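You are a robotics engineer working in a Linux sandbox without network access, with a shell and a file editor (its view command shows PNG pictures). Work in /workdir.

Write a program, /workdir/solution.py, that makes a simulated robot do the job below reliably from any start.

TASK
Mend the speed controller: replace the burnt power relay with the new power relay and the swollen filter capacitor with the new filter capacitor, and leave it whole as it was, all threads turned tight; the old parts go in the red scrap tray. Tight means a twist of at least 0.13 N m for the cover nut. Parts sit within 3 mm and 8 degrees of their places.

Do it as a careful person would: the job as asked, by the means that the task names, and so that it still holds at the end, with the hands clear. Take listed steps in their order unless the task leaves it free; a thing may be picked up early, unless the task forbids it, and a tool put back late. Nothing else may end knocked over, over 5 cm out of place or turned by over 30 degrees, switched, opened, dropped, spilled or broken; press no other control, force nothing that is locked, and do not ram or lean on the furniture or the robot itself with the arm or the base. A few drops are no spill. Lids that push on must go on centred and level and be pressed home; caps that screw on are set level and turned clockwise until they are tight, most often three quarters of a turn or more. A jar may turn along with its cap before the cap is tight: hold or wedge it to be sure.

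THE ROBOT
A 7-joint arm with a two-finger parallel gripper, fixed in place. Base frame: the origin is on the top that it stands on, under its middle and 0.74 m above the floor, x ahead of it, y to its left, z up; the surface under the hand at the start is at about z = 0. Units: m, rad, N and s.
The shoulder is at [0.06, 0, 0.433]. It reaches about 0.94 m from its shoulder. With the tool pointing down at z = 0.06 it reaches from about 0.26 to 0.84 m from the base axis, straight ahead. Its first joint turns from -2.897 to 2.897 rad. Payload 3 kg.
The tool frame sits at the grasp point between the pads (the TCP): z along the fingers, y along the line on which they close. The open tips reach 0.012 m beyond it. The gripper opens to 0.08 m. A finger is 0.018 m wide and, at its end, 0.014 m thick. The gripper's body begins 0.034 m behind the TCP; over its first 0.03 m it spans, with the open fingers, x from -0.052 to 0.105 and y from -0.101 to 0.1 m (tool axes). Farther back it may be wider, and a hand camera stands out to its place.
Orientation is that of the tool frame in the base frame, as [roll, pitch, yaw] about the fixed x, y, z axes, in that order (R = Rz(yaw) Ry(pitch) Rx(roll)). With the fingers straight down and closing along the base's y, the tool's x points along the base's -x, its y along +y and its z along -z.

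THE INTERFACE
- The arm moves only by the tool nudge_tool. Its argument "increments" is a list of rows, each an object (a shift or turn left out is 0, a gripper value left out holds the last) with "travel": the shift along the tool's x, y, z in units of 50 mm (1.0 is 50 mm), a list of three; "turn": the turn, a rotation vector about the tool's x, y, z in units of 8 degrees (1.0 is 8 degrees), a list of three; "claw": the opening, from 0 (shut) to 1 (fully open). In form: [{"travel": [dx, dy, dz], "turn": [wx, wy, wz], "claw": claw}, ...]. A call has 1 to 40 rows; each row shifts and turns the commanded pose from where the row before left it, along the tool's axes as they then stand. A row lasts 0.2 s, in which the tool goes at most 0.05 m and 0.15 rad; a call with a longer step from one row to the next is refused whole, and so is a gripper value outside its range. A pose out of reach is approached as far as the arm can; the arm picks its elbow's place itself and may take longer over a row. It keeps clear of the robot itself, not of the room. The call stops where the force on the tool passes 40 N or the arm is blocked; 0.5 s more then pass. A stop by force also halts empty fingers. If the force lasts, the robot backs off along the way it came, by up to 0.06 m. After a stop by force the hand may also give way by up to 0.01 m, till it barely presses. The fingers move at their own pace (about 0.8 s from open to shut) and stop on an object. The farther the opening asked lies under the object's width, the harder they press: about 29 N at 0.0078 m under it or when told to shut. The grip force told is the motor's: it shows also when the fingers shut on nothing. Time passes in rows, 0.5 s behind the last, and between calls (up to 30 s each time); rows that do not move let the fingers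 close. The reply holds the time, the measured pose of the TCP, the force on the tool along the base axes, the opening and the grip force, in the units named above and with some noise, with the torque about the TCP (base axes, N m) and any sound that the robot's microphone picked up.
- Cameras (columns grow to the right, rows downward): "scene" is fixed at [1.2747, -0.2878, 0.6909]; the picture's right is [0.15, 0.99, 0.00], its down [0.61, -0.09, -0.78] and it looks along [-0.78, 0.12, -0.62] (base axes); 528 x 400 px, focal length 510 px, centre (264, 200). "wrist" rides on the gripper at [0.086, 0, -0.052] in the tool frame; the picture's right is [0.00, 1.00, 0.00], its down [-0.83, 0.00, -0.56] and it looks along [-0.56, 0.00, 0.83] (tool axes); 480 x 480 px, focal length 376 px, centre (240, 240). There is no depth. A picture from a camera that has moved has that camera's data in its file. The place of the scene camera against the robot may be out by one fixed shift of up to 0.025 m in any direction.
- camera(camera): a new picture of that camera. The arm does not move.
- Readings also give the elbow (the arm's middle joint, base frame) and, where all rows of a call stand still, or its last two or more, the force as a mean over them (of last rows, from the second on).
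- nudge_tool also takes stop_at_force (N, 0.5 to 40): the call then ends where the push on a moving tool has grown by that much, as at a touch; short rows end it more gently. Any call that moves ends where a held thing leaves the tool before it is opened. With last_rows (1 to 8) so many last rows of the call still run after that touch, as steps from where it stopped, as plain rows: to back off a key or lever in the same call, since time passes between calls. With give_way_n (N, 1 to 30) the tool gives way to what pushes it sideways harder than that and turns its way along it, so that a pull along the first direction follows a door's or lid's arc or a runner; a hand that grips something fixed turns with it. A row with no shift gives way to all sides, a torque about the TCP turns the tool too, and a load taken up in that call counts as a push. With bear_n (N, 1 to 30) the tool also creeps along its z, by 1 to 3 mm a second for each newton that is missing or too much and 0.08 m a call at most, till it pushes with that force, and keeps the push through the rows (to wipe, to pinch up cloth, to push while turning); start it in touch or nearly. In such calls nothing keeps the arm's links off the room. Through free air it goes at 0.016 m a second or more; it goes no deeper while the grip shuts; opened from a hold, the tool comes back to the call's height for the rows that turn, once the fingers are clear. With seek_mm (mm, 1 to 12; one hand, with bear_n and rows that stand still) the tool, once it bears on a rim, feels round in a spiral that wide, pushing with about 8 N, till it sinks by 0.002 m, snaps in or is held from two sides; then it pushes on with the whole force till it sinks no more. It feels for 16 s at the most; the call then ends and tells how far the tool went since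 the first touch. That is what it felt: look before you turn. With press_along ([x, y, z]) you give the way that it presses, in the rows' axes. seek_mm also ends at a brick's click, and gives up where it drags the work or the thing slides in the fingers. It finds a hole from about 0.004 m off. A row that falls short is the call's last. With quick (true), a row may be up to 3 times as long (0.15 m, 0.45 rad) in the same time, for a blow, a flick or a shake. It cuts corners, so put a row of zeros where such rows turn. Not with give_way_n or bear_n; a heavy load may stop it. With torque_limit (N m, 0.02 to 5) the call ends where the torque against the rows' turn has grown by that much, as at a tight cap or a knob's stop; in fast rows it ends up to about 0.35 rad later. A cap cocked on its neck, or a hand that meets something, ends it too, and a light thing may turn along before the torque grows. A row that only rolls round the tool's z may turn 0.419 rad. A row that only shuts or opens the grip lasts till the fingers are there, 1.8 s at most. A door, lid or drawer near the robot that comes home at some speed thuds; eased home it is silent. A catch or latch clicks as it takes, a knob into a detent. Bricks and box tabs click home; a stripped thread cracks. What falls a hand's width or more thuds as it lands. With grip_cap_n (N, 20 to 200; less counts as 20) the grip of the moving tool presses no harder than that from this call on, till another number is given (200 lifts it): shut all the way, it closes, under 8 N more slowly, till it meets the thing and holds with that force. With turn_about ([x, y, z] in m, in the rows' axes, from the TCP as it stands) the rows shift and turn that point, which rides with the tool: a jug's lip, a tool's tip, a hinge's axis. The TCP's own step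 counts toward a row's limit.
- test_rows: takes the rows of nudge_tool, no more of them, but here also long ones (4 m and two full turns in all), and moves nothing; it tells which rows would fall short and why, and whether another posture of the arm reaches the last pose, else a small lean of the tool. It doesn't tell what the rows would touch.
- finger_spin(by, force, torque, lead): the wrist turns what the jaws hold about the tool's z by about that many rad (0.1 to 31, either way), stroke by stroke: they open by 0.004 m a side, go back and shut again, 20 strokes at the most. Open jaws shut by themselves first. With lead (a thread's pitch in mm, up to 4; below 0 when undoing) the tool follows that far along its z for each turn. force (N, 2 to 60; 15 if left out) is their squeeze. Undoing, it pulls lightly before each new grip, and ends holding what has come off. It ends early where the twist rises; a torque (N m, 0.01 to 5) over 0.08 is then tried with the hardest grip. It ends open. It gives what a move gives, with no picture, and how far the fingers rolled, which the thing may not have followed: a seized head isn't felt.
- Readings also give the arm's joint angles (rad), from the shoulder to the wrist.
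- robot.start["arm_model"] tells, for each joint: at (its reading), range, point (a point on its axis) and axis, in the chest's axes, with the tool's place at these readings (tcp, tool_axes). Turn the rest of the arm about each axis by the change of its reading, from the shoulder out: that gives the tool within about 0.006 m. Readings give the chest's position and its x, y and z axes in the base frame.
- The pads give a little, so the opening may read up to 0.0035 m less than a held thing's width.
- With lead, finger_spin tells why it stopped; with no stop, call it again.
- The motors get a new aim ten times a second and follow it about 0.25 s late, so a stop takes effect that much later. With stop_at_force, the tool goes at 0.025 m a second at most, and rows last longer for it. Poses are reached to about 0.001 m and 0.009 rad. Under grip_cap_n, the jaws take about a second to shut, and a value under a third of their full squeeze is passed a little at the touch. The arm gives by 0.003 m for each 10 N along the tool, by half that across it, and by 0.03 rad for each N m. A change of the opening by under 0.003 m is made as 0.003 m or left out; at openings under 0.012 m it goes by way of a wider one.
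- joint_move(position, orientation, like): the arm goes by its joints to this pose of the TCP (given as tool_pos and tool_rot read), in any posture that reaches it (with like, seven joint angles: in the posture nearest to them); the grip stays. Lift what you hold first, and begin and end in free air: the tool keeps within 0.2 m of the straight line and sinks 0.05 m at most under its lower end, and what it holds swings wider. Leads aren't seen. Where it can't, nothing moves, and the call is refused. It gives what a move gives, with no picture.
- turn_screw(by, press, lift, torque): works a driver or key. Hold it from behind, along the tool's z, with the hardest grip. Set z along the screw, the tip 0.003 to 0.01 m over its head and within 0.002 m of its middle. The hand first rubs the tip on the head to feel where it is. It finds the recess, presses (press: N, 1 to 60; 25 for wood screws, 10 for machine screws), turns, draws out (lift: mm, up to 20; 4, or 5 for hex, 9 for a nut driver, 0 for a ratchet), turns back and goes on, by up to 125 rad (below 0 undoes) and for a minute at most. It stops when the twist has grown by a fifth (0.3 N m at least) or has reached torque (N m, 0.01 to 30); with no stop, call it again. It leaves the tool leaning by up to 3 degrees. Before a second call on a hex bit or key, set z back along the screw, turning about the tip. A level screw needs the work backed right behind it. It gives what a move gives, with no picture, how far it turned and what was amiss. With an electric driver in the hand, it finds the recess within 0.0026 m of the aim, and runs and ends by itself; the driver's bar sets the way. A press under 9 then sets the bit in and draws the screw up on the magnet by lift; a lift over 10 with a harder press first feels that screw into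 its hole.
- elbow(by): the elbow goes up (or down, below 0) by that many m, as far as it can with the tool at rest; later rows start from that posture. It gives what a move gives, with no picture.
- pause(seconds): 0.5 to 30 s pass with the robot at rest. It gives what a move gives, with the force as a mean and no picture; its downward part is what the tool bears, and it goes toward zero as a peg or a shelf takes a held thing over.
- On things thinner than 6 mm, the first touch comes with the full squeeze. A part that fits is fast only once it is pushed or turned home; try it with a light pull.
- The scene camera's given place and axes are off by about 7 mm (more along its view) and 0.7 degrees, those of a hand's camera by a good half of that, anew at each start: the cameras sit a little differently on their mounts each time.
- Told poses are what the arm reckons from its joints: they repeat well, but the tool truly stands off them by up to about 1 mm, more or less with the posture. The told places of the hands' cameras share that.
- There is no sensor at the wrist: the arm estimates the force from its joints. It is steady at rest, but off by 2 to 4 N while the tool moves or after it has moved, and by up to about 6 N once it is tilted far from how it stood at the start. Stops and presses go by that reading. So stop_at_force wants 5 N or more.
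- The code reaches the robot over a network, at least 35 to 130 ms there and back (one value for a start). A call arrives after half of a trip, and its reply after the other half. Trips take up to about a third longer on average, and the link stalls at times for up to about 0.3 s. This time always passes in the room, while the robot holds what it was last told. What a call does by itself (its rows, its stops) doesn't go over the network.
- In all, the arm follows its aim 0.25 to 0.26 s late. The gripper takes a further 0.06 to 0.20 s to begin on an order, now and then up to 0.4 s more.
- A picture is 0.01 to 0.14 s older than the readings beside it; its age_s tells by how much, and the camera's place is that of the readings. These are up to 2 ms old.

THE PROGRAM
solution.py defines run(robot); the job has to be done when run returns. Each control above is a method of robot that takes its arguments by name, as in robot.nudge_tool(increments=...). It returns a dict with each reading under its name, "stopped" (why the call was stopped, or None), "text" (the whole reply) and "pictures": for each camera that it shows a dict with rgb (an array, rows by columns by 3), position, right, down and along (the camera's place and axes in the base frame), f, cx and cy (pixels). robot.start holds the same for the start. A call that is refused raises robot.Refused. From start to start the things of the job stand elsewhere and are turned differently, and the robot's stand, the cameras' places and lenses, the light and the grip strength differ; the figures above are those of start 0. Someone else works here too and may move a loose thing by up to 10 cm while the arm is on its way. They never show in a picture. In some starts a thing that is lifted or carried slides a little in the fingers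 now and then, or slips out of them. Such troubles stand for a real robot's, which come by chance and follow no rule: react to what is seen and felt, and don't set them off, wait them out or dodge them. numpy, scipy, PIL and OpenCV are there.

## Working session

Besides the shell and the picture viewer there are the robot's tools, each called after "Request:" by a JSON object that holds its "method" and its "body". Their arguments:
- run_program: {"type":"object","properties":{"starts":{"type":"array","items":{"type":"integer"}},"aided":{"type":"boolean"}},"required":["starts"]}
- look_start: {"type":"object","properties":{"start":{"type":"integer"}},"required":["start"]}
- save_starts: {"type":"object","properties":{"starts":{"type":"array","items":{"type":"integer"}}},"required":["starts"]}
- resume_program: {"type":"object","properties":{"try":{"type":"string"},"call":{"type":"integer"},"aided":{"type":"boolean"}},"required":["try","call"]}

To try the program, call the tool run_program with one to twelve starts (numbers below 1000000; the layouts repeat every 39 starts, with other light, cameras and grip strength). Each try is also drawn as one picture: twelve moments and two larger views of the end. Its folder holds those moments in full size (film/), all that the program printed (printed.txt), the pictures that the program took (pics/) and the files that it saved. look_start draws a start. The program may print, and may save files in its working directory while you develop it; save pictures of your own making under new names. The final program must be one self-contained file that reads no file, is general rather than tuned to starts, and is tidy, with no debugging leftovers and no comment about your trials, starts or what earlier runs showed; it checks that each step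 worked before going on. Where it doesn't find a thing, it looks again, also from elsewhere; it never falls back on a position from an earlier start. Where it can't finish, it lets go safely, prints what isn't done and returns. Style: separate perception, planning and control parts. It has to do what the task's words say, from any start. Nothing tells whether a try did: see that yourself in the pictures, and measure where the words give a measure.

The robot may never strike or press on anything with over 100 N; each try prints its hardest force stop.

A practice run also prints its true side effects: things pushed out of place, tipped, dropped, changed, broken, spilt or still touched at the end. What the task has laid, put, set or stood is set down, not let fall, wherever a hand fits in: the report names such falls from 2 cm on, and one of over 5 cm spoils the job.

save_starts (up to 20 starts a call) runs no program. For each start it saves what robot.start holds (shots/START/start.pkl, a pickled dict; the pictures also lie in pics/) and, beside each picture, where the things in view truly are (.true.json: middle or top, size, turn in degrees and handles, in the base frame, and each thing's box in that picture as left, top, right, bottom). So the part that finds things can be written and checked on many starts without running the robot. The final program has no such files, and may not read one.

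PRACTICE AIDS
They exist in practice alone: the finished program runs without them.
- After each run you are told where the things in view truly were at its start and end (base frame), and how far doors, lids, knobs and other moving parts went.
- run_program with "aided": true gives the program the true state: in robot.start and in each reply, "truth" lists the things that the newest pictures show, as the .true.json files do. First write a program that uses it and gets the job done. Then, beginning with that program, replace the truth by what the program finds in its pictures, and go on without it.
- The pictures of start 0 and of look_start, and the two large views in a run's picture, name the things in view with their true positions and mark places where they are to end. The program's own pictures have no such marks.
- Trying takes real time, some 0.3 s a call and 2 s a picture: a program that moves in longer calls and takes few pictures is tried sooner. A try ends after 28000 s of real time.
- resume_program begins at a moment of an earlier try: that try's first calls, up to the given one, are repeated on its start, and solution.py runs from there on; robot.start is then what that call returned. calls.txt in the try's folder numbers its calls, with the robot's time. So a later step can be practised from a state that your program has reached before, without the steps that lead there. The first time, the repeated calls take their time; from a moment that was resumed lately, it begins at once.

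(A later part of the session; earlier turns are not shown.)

View /workdir/tmp/ov0.png

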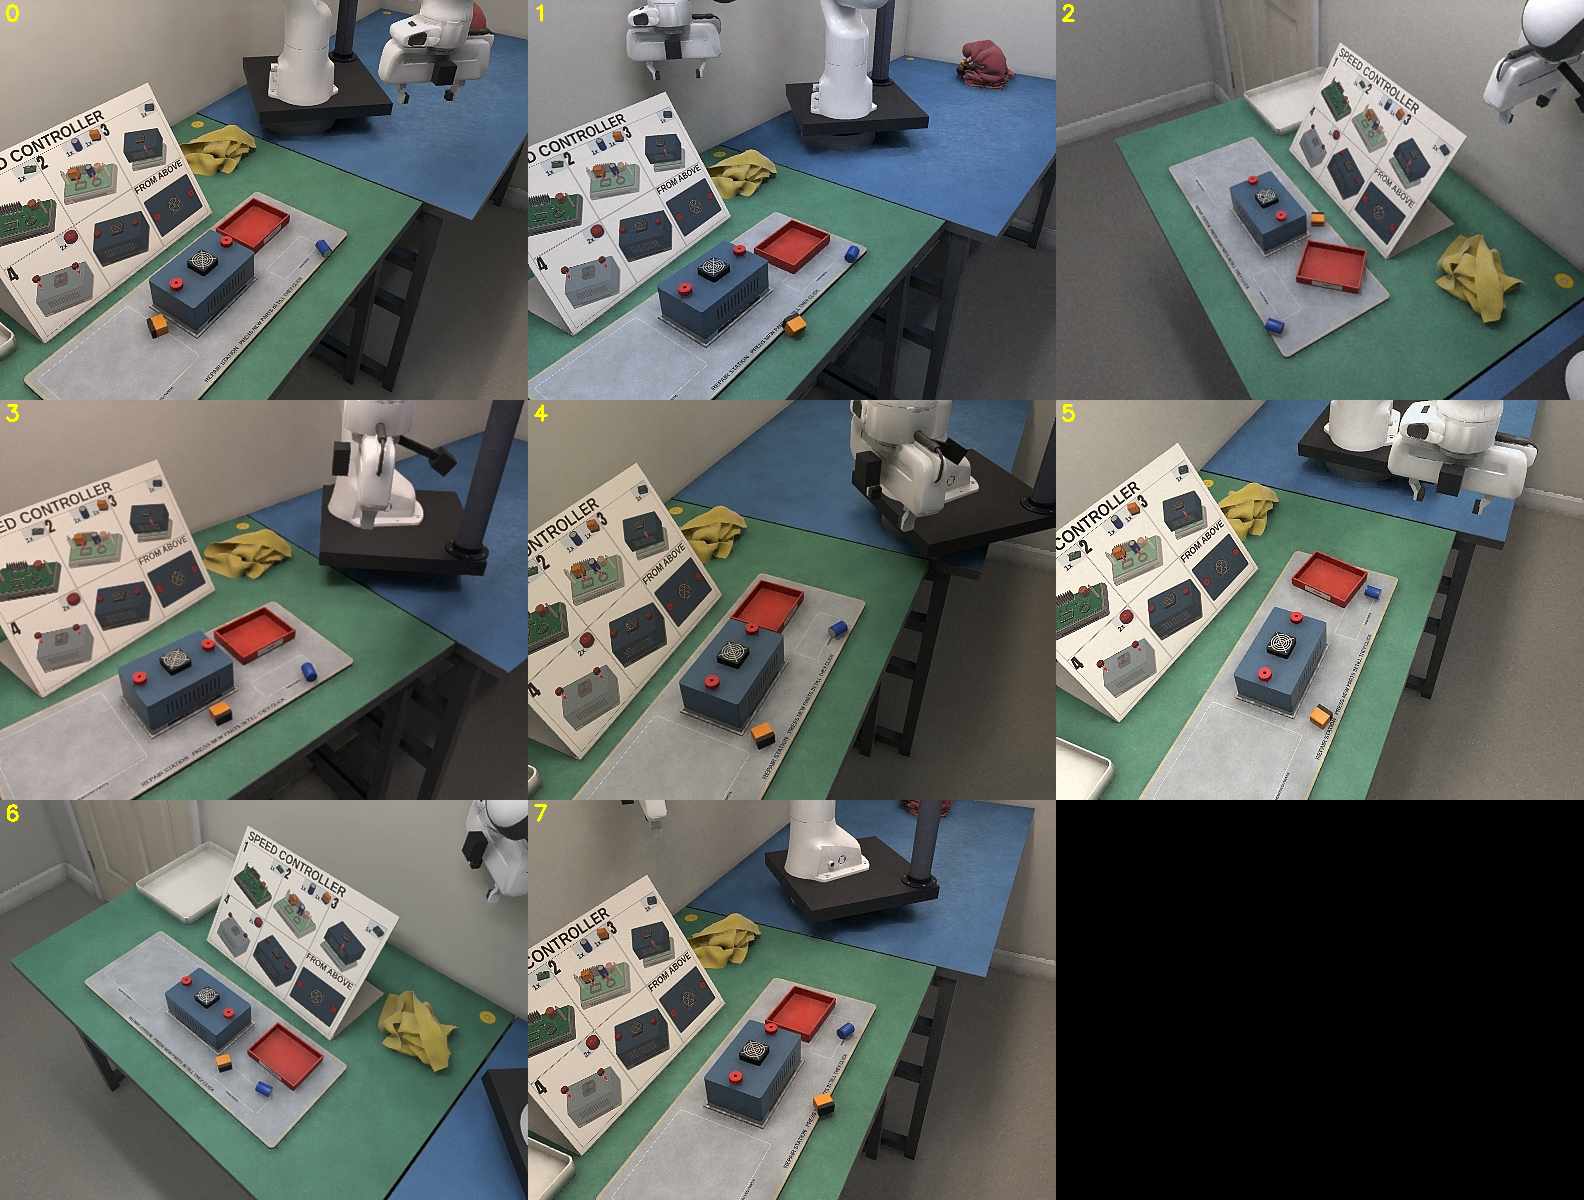

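```bash
cd /workdir; cat > dev/list.py <<'E'
import pickle,json,numpy as np
for i in range(40):
    t=json.load(open(f'shots/{i}/pics/000_scene.true.json'))
    s=pickle.load(open(f'shots/{i}/start.pkl','rb'))
    T={th['name']:th for th in t['things']}
    c=T['vented cover']; p=np.array(c['centre']); a=np.radians(c['yaw'])
    R=np.array([[np.cos(a),np.sin(a),0],[-np.sin(a),np.cos(a),0],[0,0,1]])
    o=f"{i} tool{np.round(s['tool_pos'],2).tolist()} {s['tool_rot'][2]:.2f} cov {c['centre']} {c['yaw']} |"
    for n in ['new power relay','new filter capacitor','scrap tray']:
        th=T.get(n)
        if th and 'centre' in th:
            q=R@(np.array(th['centre'])-p); 
            o+=f" {n[4:9]} {np.round(q[:2]*1000).astype(int).tolist()} z{th['centre'][2]} r{np.hypot(*th['centre'][:2]):.2f} y{(th['yaw']-c['yaw']+180)%360-180:.0f} t{th['tilt']}|"
        else: o+=f' {n} {th}'
    print(o, [ (th['name'],th) for th in t['things'] if th['name'] not in ('vented cover','cover nut','new power relay','new filter capacitor','red scrap tray','scrap tray')])
E
python3 dev/list.py
```

```text
0 tool[0.43, 0.15, 0.26] -3.14 cov [0.633, -0.3, 0.055] 135.0 | power [-109, 8] z0.018 r0.80 y63 t90| filte [217, -117] z0.019 r0.57 y75 t90| p tra [190, 35] z0.019 r0.51 y0 t0| []
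1 tool[0.23, -0.43, 0.28] -3.14 cov [0.704, -0.371, 0.055] 135.0 | power [33, -141] z0.015 r0.82 y-14 t107| filte [250, -120] z0.019 r0.62 y96 t90| scrap tray None [('yellow bench cloth', {'name': 'yellow bench cloth', 'centre': [0.252, -0.306, 0.024], 'corners': [[0.332, -0.292, 0.003], [0.242, -0.212, 0.014], [0.161, -0.313, 0.021], [0.285, -0.43, 0.001]], 'top_z': 0.078, 'own_corners': [[0.227, -0.371, 0.002], [0.161, -0.313, 0.021], [0.242, -0.212, 0.014], [0.285, -0.43, 0.001]], 'lies_open': 0.17, 'box': [178, 150, 249, 199]}), ('speed controller leaflet', {'name': 'speed controller leaflet', 'centre': [0.517, -0.544, 0.133], 'size': [0.42, 0.193, 0.265], 'yaw': 140.0, 'tilt': 0, 'foot_top_z': [0.0, 0.265], 'box': [0, 92, 203, 337]})]
2 tool[0.43, -0.13, 0.34] 3.14 cov [0.71, 0.235, 0.055] 180.0 | power [60, 90] z0.018 r0.67 y55 t90| filte [240, -116] z0.019 r0.59 y67 t90| scrap tray None [('yellow bench cloth', {'name': 'yellow bench cloth', 'centre': [0.345, -0.038, 0.024], 'corners': [[0.391, 0.028, 0.003], [0.271, 0.021, 0.014], [0.285, -0.107, 0.021], [0.456, -0.103, 0.001]], 'top_z': 0.078, 'own_corners': [[0.373, -0.102, 0.002], [0.285, -0.107, 0.021], [0.271, 0.021, 0.014], [0.456, -0.103, 0.001]], 'lies_open': 0.17, 'box': [380, 235, 470, 323]}), ('speed controller leaflet', {'name': 'speed controller leaflet', 'centre': [0.697, -0.022, 0.133], 'size': [0.42, 0.193, 0.265], 'yaw': 179.0, 'tilt': 0, 'foot_top_z': [0.0, 0.265], 'box': [233, 43, 411, 260]})]
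3 tool[0.09, 0.48, 0.34] -3.14 cov [0.371, 0.562, 0.055] -135.0 | power [26, -87] z0.018 r0.67 y175 t90| filte [202, -106] z0.019 r0.52 y81 t90| p tra [190, 35] z0.019 r0.48 y0 t0| [('speed controller base', {'name': 'speed controller base', 'centre': [0.371, 0.562, 0.045], 'size': [0.16, 0.104, 0.074], 'yaw': -135.0, 'tilt': 0, 'foot_top_z': [0.008, 0.083], 'box': [123, 286, 234, 335]}), ('repair jig', {'name': 'repair jig', 'centre': [0.364, 0.569, 0.006], 'size': [0.6, 0.24, 0.012], 'yaw': -135.0, 'tilt': 0, 'foot_top_z': [0.0, 0.012], 'box': [0, 202, 354, 400]})]
4 tool[0.33, 0.35, 0.3] -3.14 cov [0.583, 0.35, 0.055] -135.0 | power [-76, -88] z0.018 r0.74 y143 t90| filte [189, -108] z0.019 r0.47 y84 t90| p tra [190, 35] z0.019 r0.51 y0 t0| [('speed controller base', {'name': 'speed controller base', 'centre': [0.583, 0.35, 0.045], 'size': [0.16, 0.104, 0.074], 'yaw': -135.0, 'tilt': 0, 'foot_top_z': [0.008, 0.083], 'box': [156, 261, 256, 332]}), ('repair jig', {'name': 'repair jig', 'centre': [0.576, 0.357, 0.006], 'size': [0.6, 0.24, 0.012], 'yaw': -135.0, 'tilt': 0, 'foot_top_z': [0.0, 0.012], 'box': [44, 173, 338, 400]})]
5 tool[0.48, 0.29, 0.28] 3.14 cov [0.71, 0.085, 0.055] 180.0 | power [-68, -99] z0.018 r0.80 y-105 t90| filte [230, -93] z0.019 r0.51 y84 t90| p tra [235, 3] z0.019 r0.48 y-100 t0| [('speed controller base', {'name': 'speed controller base', 'centre': [0.71, 0.085, 0.045], 'size': [0.16, 0.104, 0.074], 'yaw': 180.0, 'tilt': 0, 'foot_top_z': [0.008, 0.083], 'box': [182, 243, 271, 316]}), ('repair jig', {'name': 'repair jig', 'centre': [0.71, 0.095, 0.006], 'size': [0.6, 0.24, 0.012], 'yaw': 180.0, 'tilt': 0, 'foot_top_z': [0.0, 0.012], 'box': [82, 151, 342, 400]})]
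6 tool[0.16, -0.38, 0.34] -3.14 cov [0.668, -0.336, 0.055] 135.0 | power [110, -64] z0.018 r0.67 y-118 t90| filte [210, -53] z0.019 r0.58 y75 t90| scrap tray None [('yellow bench cloth', {'name': 'yellow bench cloth', 'centre': [0.217, -0.27, 0.024], 'corners': [[0.296, -0.257, 0.003], [0.207, -0.177, 0.014], [0.126, -0.277, 0.021], [0.25, -0.395, 0.001]], 'top_z': 0.078, 'own_corners': [[0.191, -0.336, 0.002], [0.126, -0.277, 0.021], [0.207, -0.177, 0.014], [0.25, -0.395, 0.001]], 'lies_open': 0.17, 'box': [378, 191, 459, 272]}), ('speed controller leaflet', {'name': 'speed controller leaflet', 'centre': [0.473, -0.49, 0.133], 'size': [0.42, 0.193, 0.265], 'yaw': 131.0, 'tilt': 0, 'foot_top_z': [0.0, 0.265], 'box': [207, 26, 400, 241]})]
7 tool[0.46, 0.14, 0.33] 3.14 cov [0.407, 0.597, 0.055] -135.0 | power [-4, -129] z0.018 r0.76 y136 t90| filte [184, -100] z0.019 r0.58 y81 t90| scrap tray None [('yellow bench cloth', {'name': 'yellow bench cloth', 'centre': [0.341, 0.146, 0.024], 'corners': [[0.328, 0.226, 0.003], [0.248, 0.136, 0.014], [0.348, 0.055, 0.021], [0.466, 0.179, 0.001]], 'top_z': 0.078, 'own_corners': [[0.407, 0.121, 0.002], [0.348, 0.055, 0.021], [0.248, 0.136, 0.014], [0.466, 0.179, 0.001]], 'lies_open': 0.17, 'box': [158, 113, 233, 169]}), ('speed controller leaflet', {'name': 'speed controller leaflet', 'centre': [0.618, 0.429, 0.133], 'size': [0.42, 0.193, 0.265], 'yaw': -137.0, 'tilt': 0, 'foot_top_z': [0.0, 0.265], 'box': [0, 75, 197, 357]})]
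8 tool[0.42, 0.32, 0.34] 3.14 cov [0.407, 0.668, 0.055] -135.0 | power [115, -79] z0.018 r0.70 y-80 t90| filte [247, -122] z0.019 r0.60 y40 t90| p tra [204, 16] z0.019 r0.58 y173 t0| [('speed controller leaflet', {'name': 'speed controller leaflet', 'centre': [0.581, 0.474, 0.133], 'size': [0.42, 0.193, 0.265], 'yaw': -137.0, 'tilt': 0, 'foot_top_z': [0.0, 0.265], 'box': [253, 43, 473, 274]}), ('yellow bench cloth', {'name': 'yellow bench cloth', 'centre': [0.341, 0.217, 0.024], 'corners': [[0.328, 0.296, 0.003], [0.248, 0.207, 0.014], [0.348, 0.126, 0.021], [0.466, 0.249, 0.001]], 'top_z': 0.078, 'own_corners': [[0.407, 0.191, 0.002], [0.348, 0.126, 0.021], [0.248, 0.207, 0.014], [0.466, 0.249, 0.001]], 'lies_open': 0.17, 'box': [444, 241, 528, 335]})]
9 tool[0.48, 0.28, 0.36] -3.14 cov [0.407, 0.668, 0.055] -135.0 | power [173, -127] z0.018 r0.66 y-68 t90| filte [234, -144] z0.015 r0.62 y-86 t71| scrap tray None [('yellow bench cloth', {'name': 'yellow bench cloth', 'centre': [0.341, 0.217, 0.024], 'corners': [[0.328, 0.296, 0.003], [0.248, 0.207, 0.014], [0.348, 0.126, 0.021], [0.466, 0.249, 0.001]], 'top_z': 0.078, 'own_corners': [[0.407, 0.191, 0.002], [0.348, 0.126, 0.021], [0.248, 0.207, 0.014], [0.466, 0.249, 0.001]], 'lies_open': 0.17, 'box': [161, 119, 219, 172]}), ('speed controller leaflet', {'name': 'speed controller leaflet', 'centre': [0.583, 0.497, 0.133], 'size': [0.42, 0.193, 0.265], 'yaw': -140.0, 'tilt': 0, 'foot_top_z': [0.0, 0.265], 'box': [0, 81, 202, 355]})]
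10 tool[-0.11, 0.46, 0.35] 3.14 cov [0.336, 0.597, 0.055] -135.0 | power [-125, -5] z0.018 r0.81 y-72 t90| filte [181, -42] z0.019 r0.53 y94 t90| scrap tray None []
11 tool[0.49, 0.27, 0.29] -3.14 cov [0.407, 0.527, 0.055] -135.0 | power [49, -149] z0.014 r0.65 y55 t90| filte [205, -76] z0.023 r0.48 y0 t0| p tra [226, 28] z0.019 r0.44 y-160 t0| [('speed controller leaflet', {'name': 'speed controller leaflet', 'centre': [0.619, 0.33, 0.133], 'size': [0.42, 0.193, 0.265], 'yaw': -128.0, 'tilt': 0, 'foot_top_z': [0.0, 0.265], 'box': [0, 68, 221, 297]}), ('yellow bench cloth', {'name': 'yellow bench cloth', 'centre': [0.341, 0.075, 0.024], 'corners': [[0.328, 0.155, 0.003], [0.248, 0.065, 0.014], [0.348, -0.016, 0.021], [0.466, 0.108, 0.001]], 'top_z': 0.078, 'own_corners': [[0.407, 0.05, 0.002], [0.348, -0.016, 0.021], [0.248, 0.065, 0.014], [0.466, 0.108, 0.001]], 'lies_open': 0.17, 'box': [208, 130, 296, 178]}), ('speed controller base', {'name': 'speed controller base', 'centre': [0.407, 0.527, 0.045], 'size': [0.16, 0.104, 0.074], 'yaw': -135.0, 'tilt': 0, 'foot_top_z': [0.008, 0.083], 'box': [146, 278, 258, 329]}), ('repair jig', {'name': 'repair jig', 'centre': [0.4, 0.534, 0.006], 'size': [0.6, 0.24, 0.012], 'yaw': -135.0, 'tilt': 0, 'foot_top_z': [0.0, 0.012], 'box': [0, 198, 373, 400]})]
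12 tool[0.49, 0.08, 0.29] -3.14 cov [0.704, -0.371, 0.055] 135.0 | power [131, -46] z0.018 r0.69 y64 t90| filte [221, -40] z0.019 r0.61 y82 t90| p tra [190, 36] z0.019 r0.60 y0 t0| []
13 tool[0.46, 0.32, 0.29] -3.14 cov [0.81, 0.135, 0.055] 180.0 | power [156, -53] z0.018 r0.68 y-5 t90| filte [205, -76] z0.023 r0.64 y0 t0| p tra [190, 35] z0.019 r0.63 y0 t0| []
14 tool[0.05, 0.38, 0.26] 3.14 cov [0.336, 0.527, 0.055] -135.0 | power [-113, 52] z0.018 r0.73 y-158 t90| filte [186, -87] z0.019 r0.48 y95 t90| p tra [190, 35] z0.019 r0.43 y0 t0| [('speed controller base', {'name': 'speed controller base', 'centre': [0.336, 0.527, 0.045], 'size': [0.16, 0.104, 0.074], 'yaw': -135.0, 'tilt': 0, 'foot_top_z': [0.008, 0.083], 'box': [155, 244, 254, 316]}), ('repair jig', {'name': 'repair jig', 'centre': [0.329, 0.534, 0.006], 'size': [0.6, 0.24, 0.012], 'yaw': -135.0, 'tilt': 0, 'foot_top_z': [0.0, 0.012], 'box': [39, 137, 343, 400]}), ('yellow bench cloth', {'name': 'yellow bench cloth', 'centre': [0.27, 0.075, 0.024], 'corners': [[0.257, 0.155, 0.003], [0.177, 0.065, 0.014], [0.277, -0.016, 0.021], [0.395, 0.108, 0.001]], 'top_z': 0.078, 'own_corners': [[0.336, 0.05, 0.002], [0.277, -0.016, 0.021], [0.177, 0.065, 0.014], [0.395, 0.108, 0.001]], 'lies_open': 0.17, 'box': [150, 57, 234, 119]})]
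15 tool[0.33, -0.28, 0.29] 3.14 cov [0.66, 0.035, 0.055] 180.0 | power [-132, -34] z0.018 r0.80 y-99 t90| filte [183, -102] z0.019 r0.50 y81 t90| p tra [190, 35] z0.019 r0.47 y0 t0| [('yellow bench cloth', {'name': 'yellow bench cloth', 'centre': [0.295, -0.238, 0.024], 'corners': [[0.341, -0.172, 0.003], [0.221, -0.179, 0.014], [0.235, -0.307, 0.021], [0.406, -0.303, 0.001]], 'top_z': 0.078, 'own_corners': [[0.323, -0.302, 0.002], [0.235, -0.307, 0.021], [0.221, -0.179, 0.014], [0.406, -0.303, 0.001]], 'lies_open': 0.17, 'box': [394, 207, 487, 292]}), ('speed controller leaflet', {'name': 'speed controller leaflet', 'centre': [0.659, -0.24, 0.133], 'size': [0.42, 0.193, 0.265], 'yaw': 180.0, 'tilt': 0, 'foot_top_z': [0.0, 0.265], 'box': [205, 28, 411, 241]})]
16 tool[-0.02, 0.43, 0.27] 3.14 cov [0.371, 0.562, 0.055] -135.0 | power [136, -45] z0.018 r0.55 y-42 t90| filte [196, -104] z0.019 r0.52 y88 t90| p tra [190, 35] z0.019 r0.48 y0 t0| []
17 tool[0.46, 0.32, 0.3] -3.14 cov [0.371, 0.491, 0.055] -135.0 | power [69, -111] z0.018 r0.58 y151 t90| filte [209, -120] z0.019 r0.45 y78 t90| p tra [197, -2] z0.019 r0.42 y72 t0| [('speed controller leaflet', {'name': 'speed controller leaflet', 'centre': [0.548, 0.274, 0.133], 'size': [0.42, 0.193, 0.265], 'yaw': -141.0, 'tilt': 0, 'foot_top_z': [0.0, 0.265], 'box': [303, 56, 528, 282]}), ('speed controller base', {'name': 'speed controller base', 'centre': [0.371, 0.491, 0.045], 'size': [0.16, 0.104, 0.074], 'yaw': -135.0, 'tilt': 0, 'foot_top_z': [0.008, 0.083], 'box': [230, 222, 328, 279]}), ('repair jig', {'name': 'repair jig', 'centre': [0.364, 0.498, 0.006], 'size': [0.6, 0.24, 0.012], 'yaw': -135.0, 'tilt': 0, 'foot_top_z': [0.0, 0.012], 'box': [140, 140, 447, 400]}), ('yellow bench cloth', {'name': 'yellow bench cloth',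 'centre': [0.306, 0.04, 0.024], 'corners': [[0.292, 0.12, 0.003], [0.212, 0.03, 0.014], [0.313, -0.051, 0.021], [0.431, 0.073, 0.001]], 'top_z': 0.078, 'own_corners': [[0.371, 0.015, 0.002], [0.313, -0.051, 0.021], [0.212, 0.03, 0.014], [0.431, 0.073, 0.001]], 'lies_open': 0.17, 'box': [496, 247, 528, 322]})]
18 tool[0.27, -0.4, 0.31] 3.14 cov [0.704, -0.371, 0.055] 135.0 | power [26, -148] z0.01 r0.83 y-76 t90| filte [231, -109] z0.019 r0.63 y81 t90| p tra [212, 18] z0.019 r0.59 y175 t0| [('yellow bench cloth', {'name': 'yellow bench cloth', 'centre': [0.252, -0.306, 0.024], 'corners': [[0.332, -0.292, 0.003], [0.242, -0.212, 0.014], [0.161, -0.313, 0.021], [0.285, -0.43, 0.001]], 'top_z': 0.078, 'own_corners': [[0.227, -0.371, 0.002], [0.161, -0.313, 0.021], [0.242, -0.212, 0.014], [0.285, -0.43, 0.001]], 'lies_open': 0.17, 'box': [410, 196, 505, 286]}), ('speed controller leaflet', {'name': 'speed controller leaflet', 'centre': [0.535, -0.57, 0.133], 'size': [0.42, 0.193, 0.265], 'yaw': 135.0, 'tilt': 0, 'foot_top_z': [0.0, 0.265], 'box': [211, 0, 421, 225]})]
19 tool[0.49, 0.28, 0.28] 3.14 cov [0.583, 0.35, 0.055] -135.0 | power [-146, -9] z0.018 r0.82 y-69 t90| filte [269, -182] z0.011 r0.39 y-35 t90| p tra [190, 35] z0.019 r0.51 y0 t0| [('speed controller base', {'name': 'speed controller base', 'centre': [0.583, 0.35, 0.045], 'size': [0.16, 0.104, 0.074], 'yaw': -135.0, 'tilt': 0, 'foot_top_z': [0.008, 0.083], 'box': [202, 237, 277, 307]}), ('repair jig', {'name': 'repair jig', 'centre': [0.576, 0.357, 0.006], 'size': [0.6, 0.24, 0.012], 'yaw': -135.0, 'tilt': 0, 'foot_top_z': [0.0, 0.012], 'box': [125, 157, 330, 400]}), ('speed controller leaflet', {'name': 'speed controller leaflet', 'centre': [0.798, 0.15, 0.133], 'size': [0.42, 0.193, 0.265], 'yaw': -148.0, 'tilt':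 0, 'foot_top_z': [0.0, 0.265], 'box': [0, 69, 193, 357]})]
20 tool[0.52, 0.21, 0.34] -3.14 cov [0.407, 0.527, 0.055] -135.0 | power [125, -46] z0.018 r0.55 y52 t90| filte [199, -113] z0.019 r0.50 y86 t90| p tra [190, 35] z0.019 r0.47 y0 t0| [('speed controller leaflet', {'name': 'speed controller leaflet', 'centre': [0.601, 0.372, 0.133], 'size': [0.42, 0.193, 0.265], 'yaw': -132.0, 'tilt': 0, 'foot_top_z': [0.0, 0.265], 'box': [19, 113, 205, 321]}), ('yellow bench cloth', {'name': 'yellow bench cloth', 'centre': [0.341, 0.075, 0.024], 'corners': [[0.328, 0.155, 0.003], [0.248, 0.065, 0.014], [0.348, -0.016, 0.021], [0.466, 0.108, 0.001]], 'top_z': 0.078, 'own_corners': [[0.407, 0.05, 0.002], [0.348, -0.016, 0.021], [0.248, 0.065, 0.014], [0.466, 0.108, 0.001]], 'lies_open': 0.17, 'box': [177, 145, 235, 189]})]
21 tool[0.27, 0.35, 0.36] 3.14 cov [0.407, 0.668, 0.055] -135.0 | power [33, 100] z0.018 r0.73 y-155 t90| filte [169, -199] z0.011 r0.70 y-120 t90| p tra [209, -26] z0.019 r0.59 y-46 t0| [('yellow bench cloth', {'name': 'yellow bench cloth', 'centre': [0.341, 0.217, 0.024], 'corners': [[0.328, 0.296, 0.003], [0.248, 0.207, 0.014], [0.348, 0.126, 0.021], [0.466, 0.249, 0.001]], 'top_z': 0.078, 'own_corners': [[0.407, 0.191, 0.002], [0.348, 0.126, 0.021], [0.248, 0.207, 0.014], [0.466, 0.249, 0.001]], 'lies_open': 0.17, 'box': [171, 98, 243, 151]}), ('speed controller leaflet', {'name': 'speed controller leaflet', 'centre': [0.589, 0.451, 0.133], 'size': [0.42, 0.193, 0.265], 'yaw': -138.0, 'tilt': 0, 'foot_top_z': [0.0, 0.265], 'box': [0, 53, 201, 303]})]
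22 tool[0.26, 0.41, 0.34] 3.14 cov [0.336, 0.668, 0.055] -135.0 | power [62, -117] z0.018 r0.74 y158 t90| filte [230, -117] z0.019 r0.59 y83 t90| p tra [201, -6] z0.019 r0.56 y118 t0| [('speed controller leaflet', {'name': 'speed controller leaflet', 'centre': [0.529, 0.461, 0.133], 'size': [0.42, 0.193, 0.265], 'yaw': -123.0, 'tilt': 0, 'foot_top_z': [0.0, 0.265], 'box': [17, 98, 209, 285]}), ('yellow bench cloth', {'name': 'yellow bench cloth', 'centre': [0.27, 0.217, 0.024], 'corners': [[0.257, 0.296, 0.003], [0.177, 0.207, 0.014], [0.277, 0.126, 0.021], [0.395, 0.25, 0.001]], 'top_z': 0.078, 'own_corners': [[0.336, 0.191, 0.002], [0.277, 0.126, 0.021], [0.177, 0.207, 0.014], [0.395, 0.25, 0.001]], 'lies_open': 0.17, 'box': [197, 154, 270, 195]}), ('speed controller base', {'name': 'speed controller base', 'centre': [0.336, 0.668, 0.045], 'size': [0.16, 0.104, 0.074], 'yaw': -135.0, 'tilt': 0, 'foot_top_z': [0.008, 0.083], 'box': [144, 275, 229, 311]}), ('repair jig', {'name': 'repair jig', 'centre': [0.329, 0.675, 0.006], 'size': [0.6, 0.24, 0.012], 'yaw': -135.0, 'tilt': 0, 'foot_top_z': [0.0, 0.012], 'box': [36, 212, 321, 395]})]
23 tool[0.4, -0.33, 0.3] -3.14 cov [0.704, -0.371, 0.055] 135.0 | power [39, -142] z0.014 r0.81 y-93 t90| filte [197, -98] z0.019 r0.65 y52 t90| p tra [193, 45] z0.019 r0.60 y36 t0| [('yellow bench cloth', {'name': 'yellow bench cloth', 'centre': [0.252, -0.306, 0.024], 'corners': [[0.332, -0.292, 0.003], [0.242, -0.212, 0.014], [0.161, -0.313, 0.021], [0.285, -0.43, 0.001]], 'top_z': 0.078, 'own_corners': [[0.227, -0.371, 0.002], [0.161, -0.313, 0.021], [0.242, -0.212, 0.014], [0.285, -0.43, 0.001]], 'lies_open': 0.17, 'box': [173, 147, 249, 197]}), ('speed controller leaflet', {'name': 'speed controller leaflet', 'centre': [0.537, -0.56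, 0.133], 'size': [0.42, 0.193, 0.265], 'yaw': 136.0, 'tilt': 0, 'foot_top_z': [0.0, 0.265], 'box': [0, 96, 203, 358]}), ('speed controller base', {'name': 'speed controller base', 'centre': [0.704, -0.371, 0.045], 'size': [0.16, 0.104, 0.074], 'yaw': 135.0, 'tilt': 0, 'foot_top_z': [0.008, 0.083], 'box': [144, 293, 250, 354]}), ('repair jig', {'name': 'repair jig', 'centre': [0.711, -0.364, 0.006], 'size': [0.6, 0.24, 0.012], 'yaw': 135.0, 'tilt': 0, 'foot_top_z': [0.0, 0.012], 'box': [7, 212, 345, 400]})]
24 tool[0.13, 0.54, 0.26] -3.14 cov [0.442, 0.633, 0.055] -135.0 | power [18, -137] z0.016 r0.79 y-2 t117| filte [205, -76] z0.023 r0.59 y0 t0| p tra [190, 35] z0.019 r0.58 y0 t0| [('speed controller base', {'name': 'speed controller base', 'centre': [0.442, 0.633, 0.045], 'size': [0.16, 0.104, 0.074], 'yaw': -135.0, 'tilt': 0, 'foot_top_z': [0.008, 0.083], 'box': [159, 285, 262, 368]}), ('repair jig', {'name': 'repair jig', 'centre': [0.435, 0.64, 0.006], 'size': [0.6, 0.24, 0.012], 'yaw': -135.0, 'tilt': 0, 'foot_top_z': [0.0, 0.012], 'box': [82, 185, 343, 400]})]
25 tool[0.04, 0.5, 0.3] 3.14 cov [0.371, 0.562, 0.055] -135.0 | power [-112, 75] z0.018 r0.77 y75 t90| filte [204, -76] z0.023 r0.50 y0 t0| p tra [190, 35] z0.019 r0.48 y0 t0| [('speed controller base', {'name': 'speed controller base', 'centre': [0.371, 0.562, 0.045], 'size': [0.16, 0.104, 0.074], 'yaw': -135.0, 'tilt': 0, 'foot_top_z': [0.008, 0.083], 'box': [144, 287, 258, 356]}), ('repair jig', {'name': 'repair jig', 'centre': [0.364, 0.569, 0.006], 'size': [0.6, 0.24, 0.012], 'yaw': -135.0, 'tilt': 0, 'foot_top_z': [0.0, 0.012], 'box': [21, 205, 352, 400]})]
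26 tool[0.49, -0.02, 0.27] -3.14 cov [0.633, -0.301, 0.055] 135.0 | power [-125, 12] z0.018 r0.82 y-69 t90| filte [240, -81] z0.019 r0.53 y73 t90| p tra [190, 35] z0.019 r0.51 y0 t0| [('speed controller base', {'name': 'speed controller base', 'centre': [0.633, -0.301, 0.045], 'size': [0.16, 0.104, 0.074], 'yaw': 135.0, 'tilt': 0, 'foot_top_z': [0.008, 0.083], 'box': [181, 257, 281, 313]}), ('repair jig', {'name': 'repair jig', 'centre': [0.64, -0.293, 0.006], 'size': [0.6, 0.24, 0.012], 'yaw': 135.0, 'tilt': 0, 'foot_top_z': [0.0, 0.012], 'box': [54, 182, 369, 400]})]
27 tool[0.5, 0.25, 0.28] -3.14 cov [0.61, 0.085, 0.055] 180.0 | power [-124, -22] z0.018 r0.74 y-113 t90| filte [184, -81] z0.019 r0.46 y72 t90| p tra [190, 35] z0.019 r0.42 y0 t0| [('speed controller base', {'name': 'speed controller base', 'centre': [0.61, 0.085, 0.045], 'size': [0.16, 0.104, 0.074], 'yaw': 180.0, 'tilt': 0, 'foot_top_z': [0.008, 0.083], 'box': [185, 225, 274, 298]}), ('repair jig', {'name': 'repair jig', 'centre': [0.61, 0.095, 0.006], 'size': [0.6, 0.24, 0.012], 'yaw': 180.0, 'tilt': 0, 'foot_top_z': [0.0, 0.012], 'box': [85, 128, 346, 400]})]
28 tool[0.48, 0.08, 0.36] 3.14 cov [0.477, 0.597, 0.055] -135.0 | power [94, -159] z0.01 r0.71 y-103 t90| filte [238, -105] z0.019 r0.55 y95 t90| scrap tray None [('yellow bench cloth', {'name': 'yellow bench cloth', 'centre': [0.412, 0.146, 0.024], 'corners': [[0.398, 0.226, 0.003], [0.318, 0.136, 0.014], [0.419, 0.055, 0.021], [0.537, 0.179, 0.001]], 'top_z': 0.078, 'own_corners': [[0.478, 0.121, 0.002], [0.419, 0.055, 0.021], [0.318, 0.136, 0.014], [0.537, 0.179, 0.001]], 'lies_open': 0.17, 'box': [184, 53, 273, 111]})]
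29 tool[0.05, 0.39, 0.29] 3.14 cov [0.336, 0.668, 0.055] -135.0 | power [66, 84] z0.018 r0.66 y56 t90| filte [212, -122] z0.019 r0.61 y164 t90| p tra [196, 9] z0.019 r0.56 y89 t0| [('yellow bench cloth', {'name': 'yellow bench cloth', 'centre': [0.271, 0.217, 0.024], 'corners': [[0.257, 0.296, 0.003], [0.177, 0.207, 0.014], [0.278, 0.126, 0.021], [0.396, 0.249, 0.001]], 'top_z': 0.078, 'own_corners': [[0.337, 0.191, 0.002], [0.278, 0.126, 0.021], [0.177, 0.207, 0.014], [0.396, 0.249, 0.001]], 'lies_open': 0.17, 'box': [163, 148, 206, 191]})]
30 tool[0.34, 0.26, 0.36] -3.14 cov [0.66, 0.235, 0.055] 180.0 | power [-68, -89] z0.018 r0.80 y165 t90| filte [235, -71] z0.019 r0.52 y76 t90| p tra [190, 35] z0.019 r0.51 y0 t0| []
31 tool[0.47, 0.11, 0.28] 3.14 cov [0.71, 0.185, 0.055] 180.0 | power [157, -157] z0.01 r0.65 y-69 t90| filte [234, -51] z0.019 r0.53 y75 t90| p tra [190, 35] z0.019 r0.54 y0 t0| [('yellow bench cloth', {'name': 'yellow bench cloth', 'centre': [0.345, -0.088, 0.024], 'corners': [[0.391, -0.022, 0.003], [0.271, -0.029, 0.014], [0.285, -0.157, 0.021], [0.456, -0.153, 0.001]], 'top_z': 0.078, 'own_corners': [[0.373, -0.152, 0.002], [0.285, -0.157, 0.021], [0.271, -0.029, 0.014], [0.456, -0.153, 0.001]], 'lies_open': 0.17, 'box': [504, 252, 528, 320]}), ('speed controller leaflet', {'name': 'speed controller leaflet', 'centre': [0.694, -0.084, 0.133], 'size': [0.42, 0.193, 0.265], 'yaw': -174.0, 'tilt': 0, 'foot_top_z': [0.0, 0.265], 'box': [280, 21, 528, 280]}), ('speed controller base', {'name': 'speed controller base', 'centre': [0.71, 0.185, 0.045], 'size': [0.16, 0.104, 0.074], 'yaw': 180.0, 'tilt': 0, 'foot_top_z': [0.008, 0.083], 'box': [220, 224, 324, 281]}), ('repair jig', {'name': 'repair jig', 'centre': [0.71, 0.195, 0.006], 'size': [0.6, 0.24, 0.012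], 'yaw': 180.0, 'tilt': 0, 'foot_top_z': [0.0, 0.012], 'box': [128, 146, 452, 400]})]
32 tool[0.14, 0.51, 0.34] -3.14 cov [0.371, 0.562, 0.055] -135.0 | power [169, -66] z0.018 r0.53 y98 t90| filte [205, -127] z0.019 r0.52 y145 t90| p tra [190, 35] z0.019 r0.48 y0 t0| [('speed controller base', {'name': 'speed controller base', 'centre': [0.371, 0.562, 0.045], 'size': [0.16, 0.104, 0.074], 'yaw': -135.0, 'tilt': 0, 'foot_top_z': [0.008, 0.083], 'box': [156, 254, 242, 338]}), ('repair jig', {'name': 'repair jig', 'centre': [0.364, 0.569, 0.006], 'size': [0.6, 0.24, 0.012], 'yaw': -135.0, 'tilt': 0, 'foot_top_z': [0.0, 0.012], 'box': [87, 154, 306, 400]})]
33 tool[0.45, 0.21, 0.28] 3.14 cov [0.371, 0.562, 0.055] -135.0 | power [-83, 95] z0.018 r0.74 y-8 t90| filte [213, -125] z0.019 r0.52 y153 t90| p tra [204, 23] z0.019 r0.47 y-109 t0| [('speed controller leaflet', {'name': 'speed controller leaflet', 'centre': [0.538, 0.366, 0.133], 'size': [0.42, 0.193, 0.265], 'yaw': -137.0, 'tilt': 0, 'foot_top_z': [0.0, 0.265], 'box': [0, 54, 181, 367]}), ('yellow bench cloth', {'name': 'yellow bench cloth', 'centre': [0.306, 0.111, 0.024], 'corners': [[0.292, 0.19, 0.003], [0.212, 0.101, 0.014], [0.313, 0.02, 0.021], [0.431, 0.143, 0.001]], 'top_z': 0.078, 'own_corners': [[0.372, 0.085, 0.002], [0.313, 0.02, 0.021], [0.212, 0.101, 0.014], [0.431, 0.143, 0.001]], 'lies_open': 0.17, 'box': [124, 81, 193, 145]}), ('speed controller base', {'name': 'speed controller base', 'centre': [0.371, 0.562, 0.045], 'size': [0.16, 0.104, 0.074], 'yaw': -135.0, 'tilt': 0, 'foot_top_z': [0.008, 0.083], 'box': [163, 260, 252, 341]})]
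34 tool[0.52, 0.17, 0.35] 3.14 cov [0.633, -0.301, 0.055] 135.0 | power [105, -11] z0.018 r0.61 y81 t90| filte [190, -85] z0.019 r0.57 y92 t90| scrap tray None []
35 tool[0.07, 0.5, 0.26] 3.14 cov [0.407, 0.598, 0.055] -135.0 | power [-124, -11] z0.018 r0.85 y102 t90| filte [248, -104] z0.019 r0.52 y75 t90| p tra [191, 35] z0.019 r0.53 y0 t0| [('speed controller base', {'name': 'speed controller base', 'centre': [0.407, 0.598, 0.045], 'size': [0.16, 0.104, 0.074], 'yaw': -135.0, 'tilt': 0, 'foot_top_z': [0.008, 0.083], 'box': [132, 243, 230, 310]}), ('repair jig', {'name': 'repair jig', 'centre': [0.4, 0.605, 0.006], 'size': [0.6, 0.24, 0.012], 'yaw': -135.0, 'tilt': 0, 'foot_top_z': [0.0, 0.012], 'box': [14, 137, 324, 400]})]
36 tool[0.43, 0.36, 0.34] -3.14 cov [0.76, 0.235, 0.055] 180.0 | power [58, -108] z0.018 r0.78 y-28 t90| filte [200, -181] z0.011 r0.70 y46 t90| p tra [190, 35] z0.019 r0.60 y0 t0| []
37 tool[0.51, 0.24, 0.33] 3.14 cov [0.336, 0.527, 0.055] -135.0 | power [165, -88] z0.018 r0.50 y66 t90| filte [220, -43] z0.019 r0.43 y89 t90| p tra [190, 35] z0.019 r0.43 y0 t0| [('speed controller leaflet', {'name': 'speed controller leaflet', 'centre': [0.497, 0.36, 0.133], 'size': [0.42, 0.193, 0.265], 'yaw': -133.0, 'tilt': 0, 'foot_top_z': [0.0, 0.265], 'box': [0, 13, 229, 327]}), ('yellow bench cloth', {'name': 'yellow bench cloth', 'centre': [0.27, 0.075, 0.024], 'corners': [[0.257, 0.155, 0.003], [0.177, 0.065, 0.014], [0.277, -0.016, 0.021], [0.395, 0.108, 0.001]], 'top_z': 0.078, 'own_corners': [[0.336, 0.05, 0.002], [0.277, -0.016, 0.021], [0.177, 0.065, 0.014], [0.395, 0.108, 0.001]], 'lies_open': 0.17, 'box': [183, 52, 270, 117]})]
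38 tool[0.5, -0.12, 0.28] -3.14 cov [0.66, 0.135, 0.055] 180.0 | power [175, -43] z0.018 r0.52 y-28 t90| filte [231, -118] z0.019 r0.50 y78 t90| p tra [190, 35] z0.019 r0.48 y0 t0| [('speed controller leaflet', {'name': 'speed controller leaflet', 'centre': [0.636, -0.161, 0.133], 'size': [0.42, 0.193, 0.265], 'yaw': -168.0, 'tilt': 0, 'foot_top_z': [0.0, 0.265], 'box': [0, 73, 163, 342]}), ('yellow bench cloth', {'name': 'yellow bench cloth', 'centre': [0.295, -0.138, 0.024], 'corners': [[0.341, -0.072, 0.003], [0.221, -0.079, 0.014], [0.235, -0.207, 0.021], [0.406, -0.203, 0.001]], 'top_z': 0.078, 'own_corners': [[0.323, -0.202, 0.002], [0.235, -0.207, 0.021], [0.221, -0.079, 0.014], [0.406, -0.203, 0.001]], 'lies_open': 0.17, 'box': [138, 122, 221, 178]}), ('speed controller base', {'name': 'speed controller base', 'centre': [0.66, 0.135, 0.045], 'size': [0.16, 0.104, 0.074], 'yaw': 180.0, 'tilt': 0, 'foot_top_z': [0.008, 0.083], 'box': [132, 286, 234, 357]}), ('repair jig', {'name': 'repair jig', 'centre': [0.66, 0.145, 0.006], 'size': [0.6, 0.24, 0.012], 'yaw': 180.0, 'tilt': 0, 'foot_top_z': [0.0, 0.012], 'box': [26, 192, 324, 400]})]
39 tool[0.44, 0.14, 0.31] -3.14 cov [0.633, -0.3, 0.055] 135.0 | power [-109, 8] z0.018 r0.80 y63 t90| filte [217, -117] z0.019 r0.57 y75 t90| p tra [190, 35] z0.019 r0.51 y0 t0| []
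```

View /workdir/tmp/ov1.png

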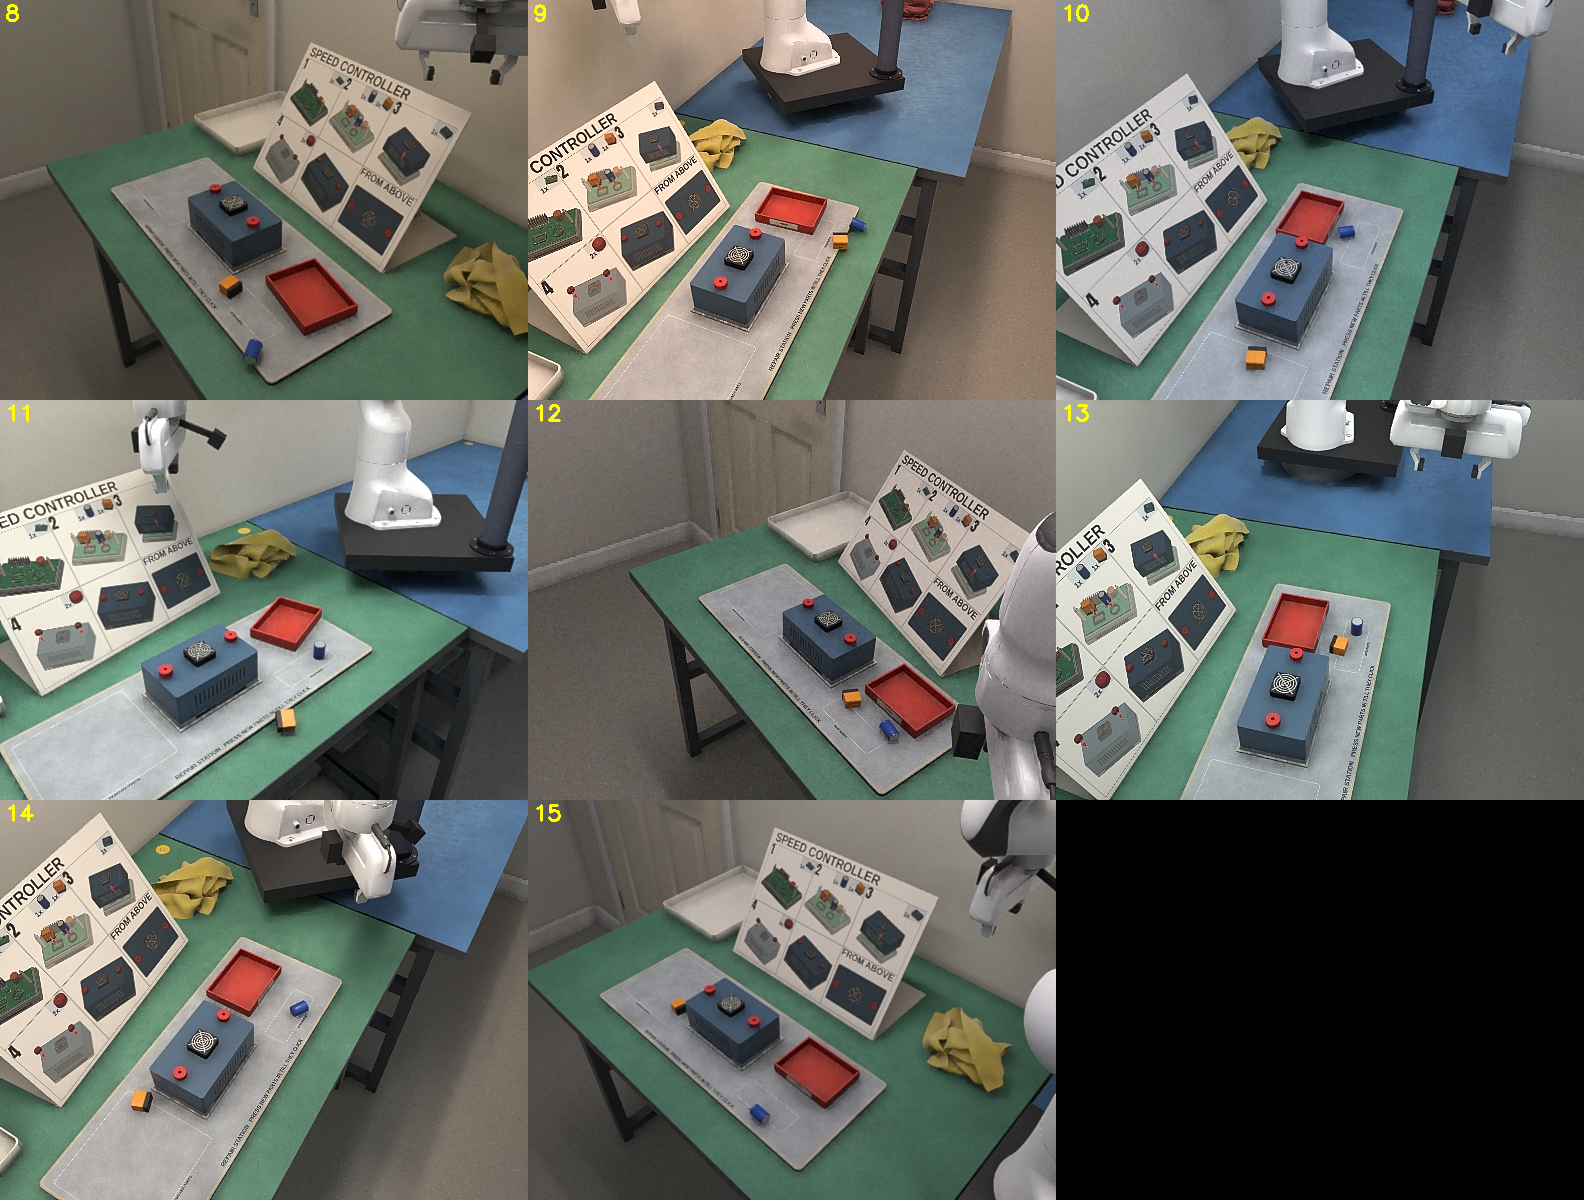

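```bash
cd /workdir; cat > dev/lib.py <<'E'
import numpy as np, cv2, pickle
from scipy.spatial.transform import Rotation as Rot
def rz(a): return Rot.from_euler('z',a).as_matrix()
def ry(a): return Rot.from_euler('y',a).as_matrix()
def down(heading, tilt=0.0):
    """heading: where the camera looks to (tool -x). tilt>0: fingers lean toward the camera side (camera rises?)"""
    return rz(heading)@np.diag([-1.,1,-1])@ry(tilt)
def unit(a): return np.array([np.cos(a),np.sin(a),0.])
class Arm:
    def __init__(s,robot):
        s.r=robot; s.take(robot.start); s.truth={}
        s.note(robot.start)
    def note(s,rep):
        t=rep.get('truth')
        if t:
            s.truth_raw=t
    def take(s,rep):
        s.rep=rep; s.p=np.array(rep['tool_pos']); s.R=Rot.from_euler('xyz',rep['tool_rot']).as_matrix(); s.note(rep); return rep
    def rows(s,p,R,step=0.045,turn=0.13,claw=None):
        rv=Rot.from_matrix(s.R.T@R).as_rotvec(); d=p-s.p
        n=max(1,int(np.ceil(max(np.linalg.norm(d)/step,np.linalg.norm(rv)/turn))))
        out=[];Rc=s.R
        for i in range(n):
            row={'travel':(Rc.T@d/n/0.05).tolist(),'turn':(rv/n/np.radians(8)).tolist()}
            if claw is not None: row['claw']=claw/0.08
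            out.append(row); Rc=Rc@Rot.from_rotvec(rv/n).as_matrix()
        return out
    def move(s,p,R=None,step=0.045,turn=0.13,claw=None,**k):
        R=s.R if R is None else R; p=np.array(p,float)
        rows=s.rows(p,R,step,turn,claw)
        for i in range(0,len(rows),40):
            rep=s.take(s.r.nudge_tool(increments=rows[i:i+40],**k))
            if rep['stopped']: break
        print('move',np.round(p,4),'err',np.round((s.p-p)*1000,1),'rot',np.round(np.degrees(Rot.from_matrix(R.T@s.R).as_rotvec()),2),'F',rep['wrist_force'],'o',rep['opening'],rep['stopped'],'q',np.round(rep['joint angles'],2))
        return rep
    def grip(s,w,**k):
        rep=s.take(s.r.nudge_tool(increments=[{'claw':w/0.08}],**k)); print('grip',w,rep['opening'],rep['finger_force'],rep['wrist_force']); return rep
    def look(s,cam='wrist'):
        return s.take(s.r.camera(camera=cam))['pictures'][cam]
E
cat > solution.py <<'E'
import sys; sys.path.insert(0,'/workdir/dev')
from lib import *
def run(robot):
    a=Arm(robot)
    print(type(robot.start['truth']), str(robot.start['truth'])[:300])
    c=np.array([0.61,0.085,0.076])
    r=a.move([0.55,0.085,0.3],down(0)); print(r['text']); print(r.keys(), r['pictures'].keys())
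    a.look()
    a.move(c+[0,0,0.08],down(0)); a.look()
    a.move(c+[0.03,0,0.05],down(0,0.5)); a.look()
    a.move(c+[0,0.03,0.08],down(-np.pi/2)); a.look()
    a.move(c+[0,0.0,0.15],down(-np.pi/2,-0.5)); a.look()
    a.move(c+[0.1,-0.08,0.12],down(-np.pi/2,-0.5)); a.look()
    a.move(c+[-0.1,-0.08,0.12],down(-np.pi/2,-0.5)); a.look()
    rel=np.array([0.734,0.107,0.018]); cap=np.array([0.426,0.166,0.019])
    a.move(c+[0,0.03,0.1],down(-np.pi/2))
    a.move(rel+[0,0,0.11],down(-np.pi/2)); a.look()
    a.move(rel+[0,0,0.11],down(np.pi/2)); a.look()
    a.move(cap+[0,0,0.12],down(np.pi/2))
    a.move(cap+[0,0,0.04],down(np.pi/2)); a.look()
    a.move(cap+[0,0,0.12],down(np.pi/2))
    a.move(cap+[0,0,0.12],down(-np.pi/2))
    a.move(cap+[0,0,0.04],down(-np.pi/2)); a.look()
    a.look('scene')
E
```

```text
(no output)
```

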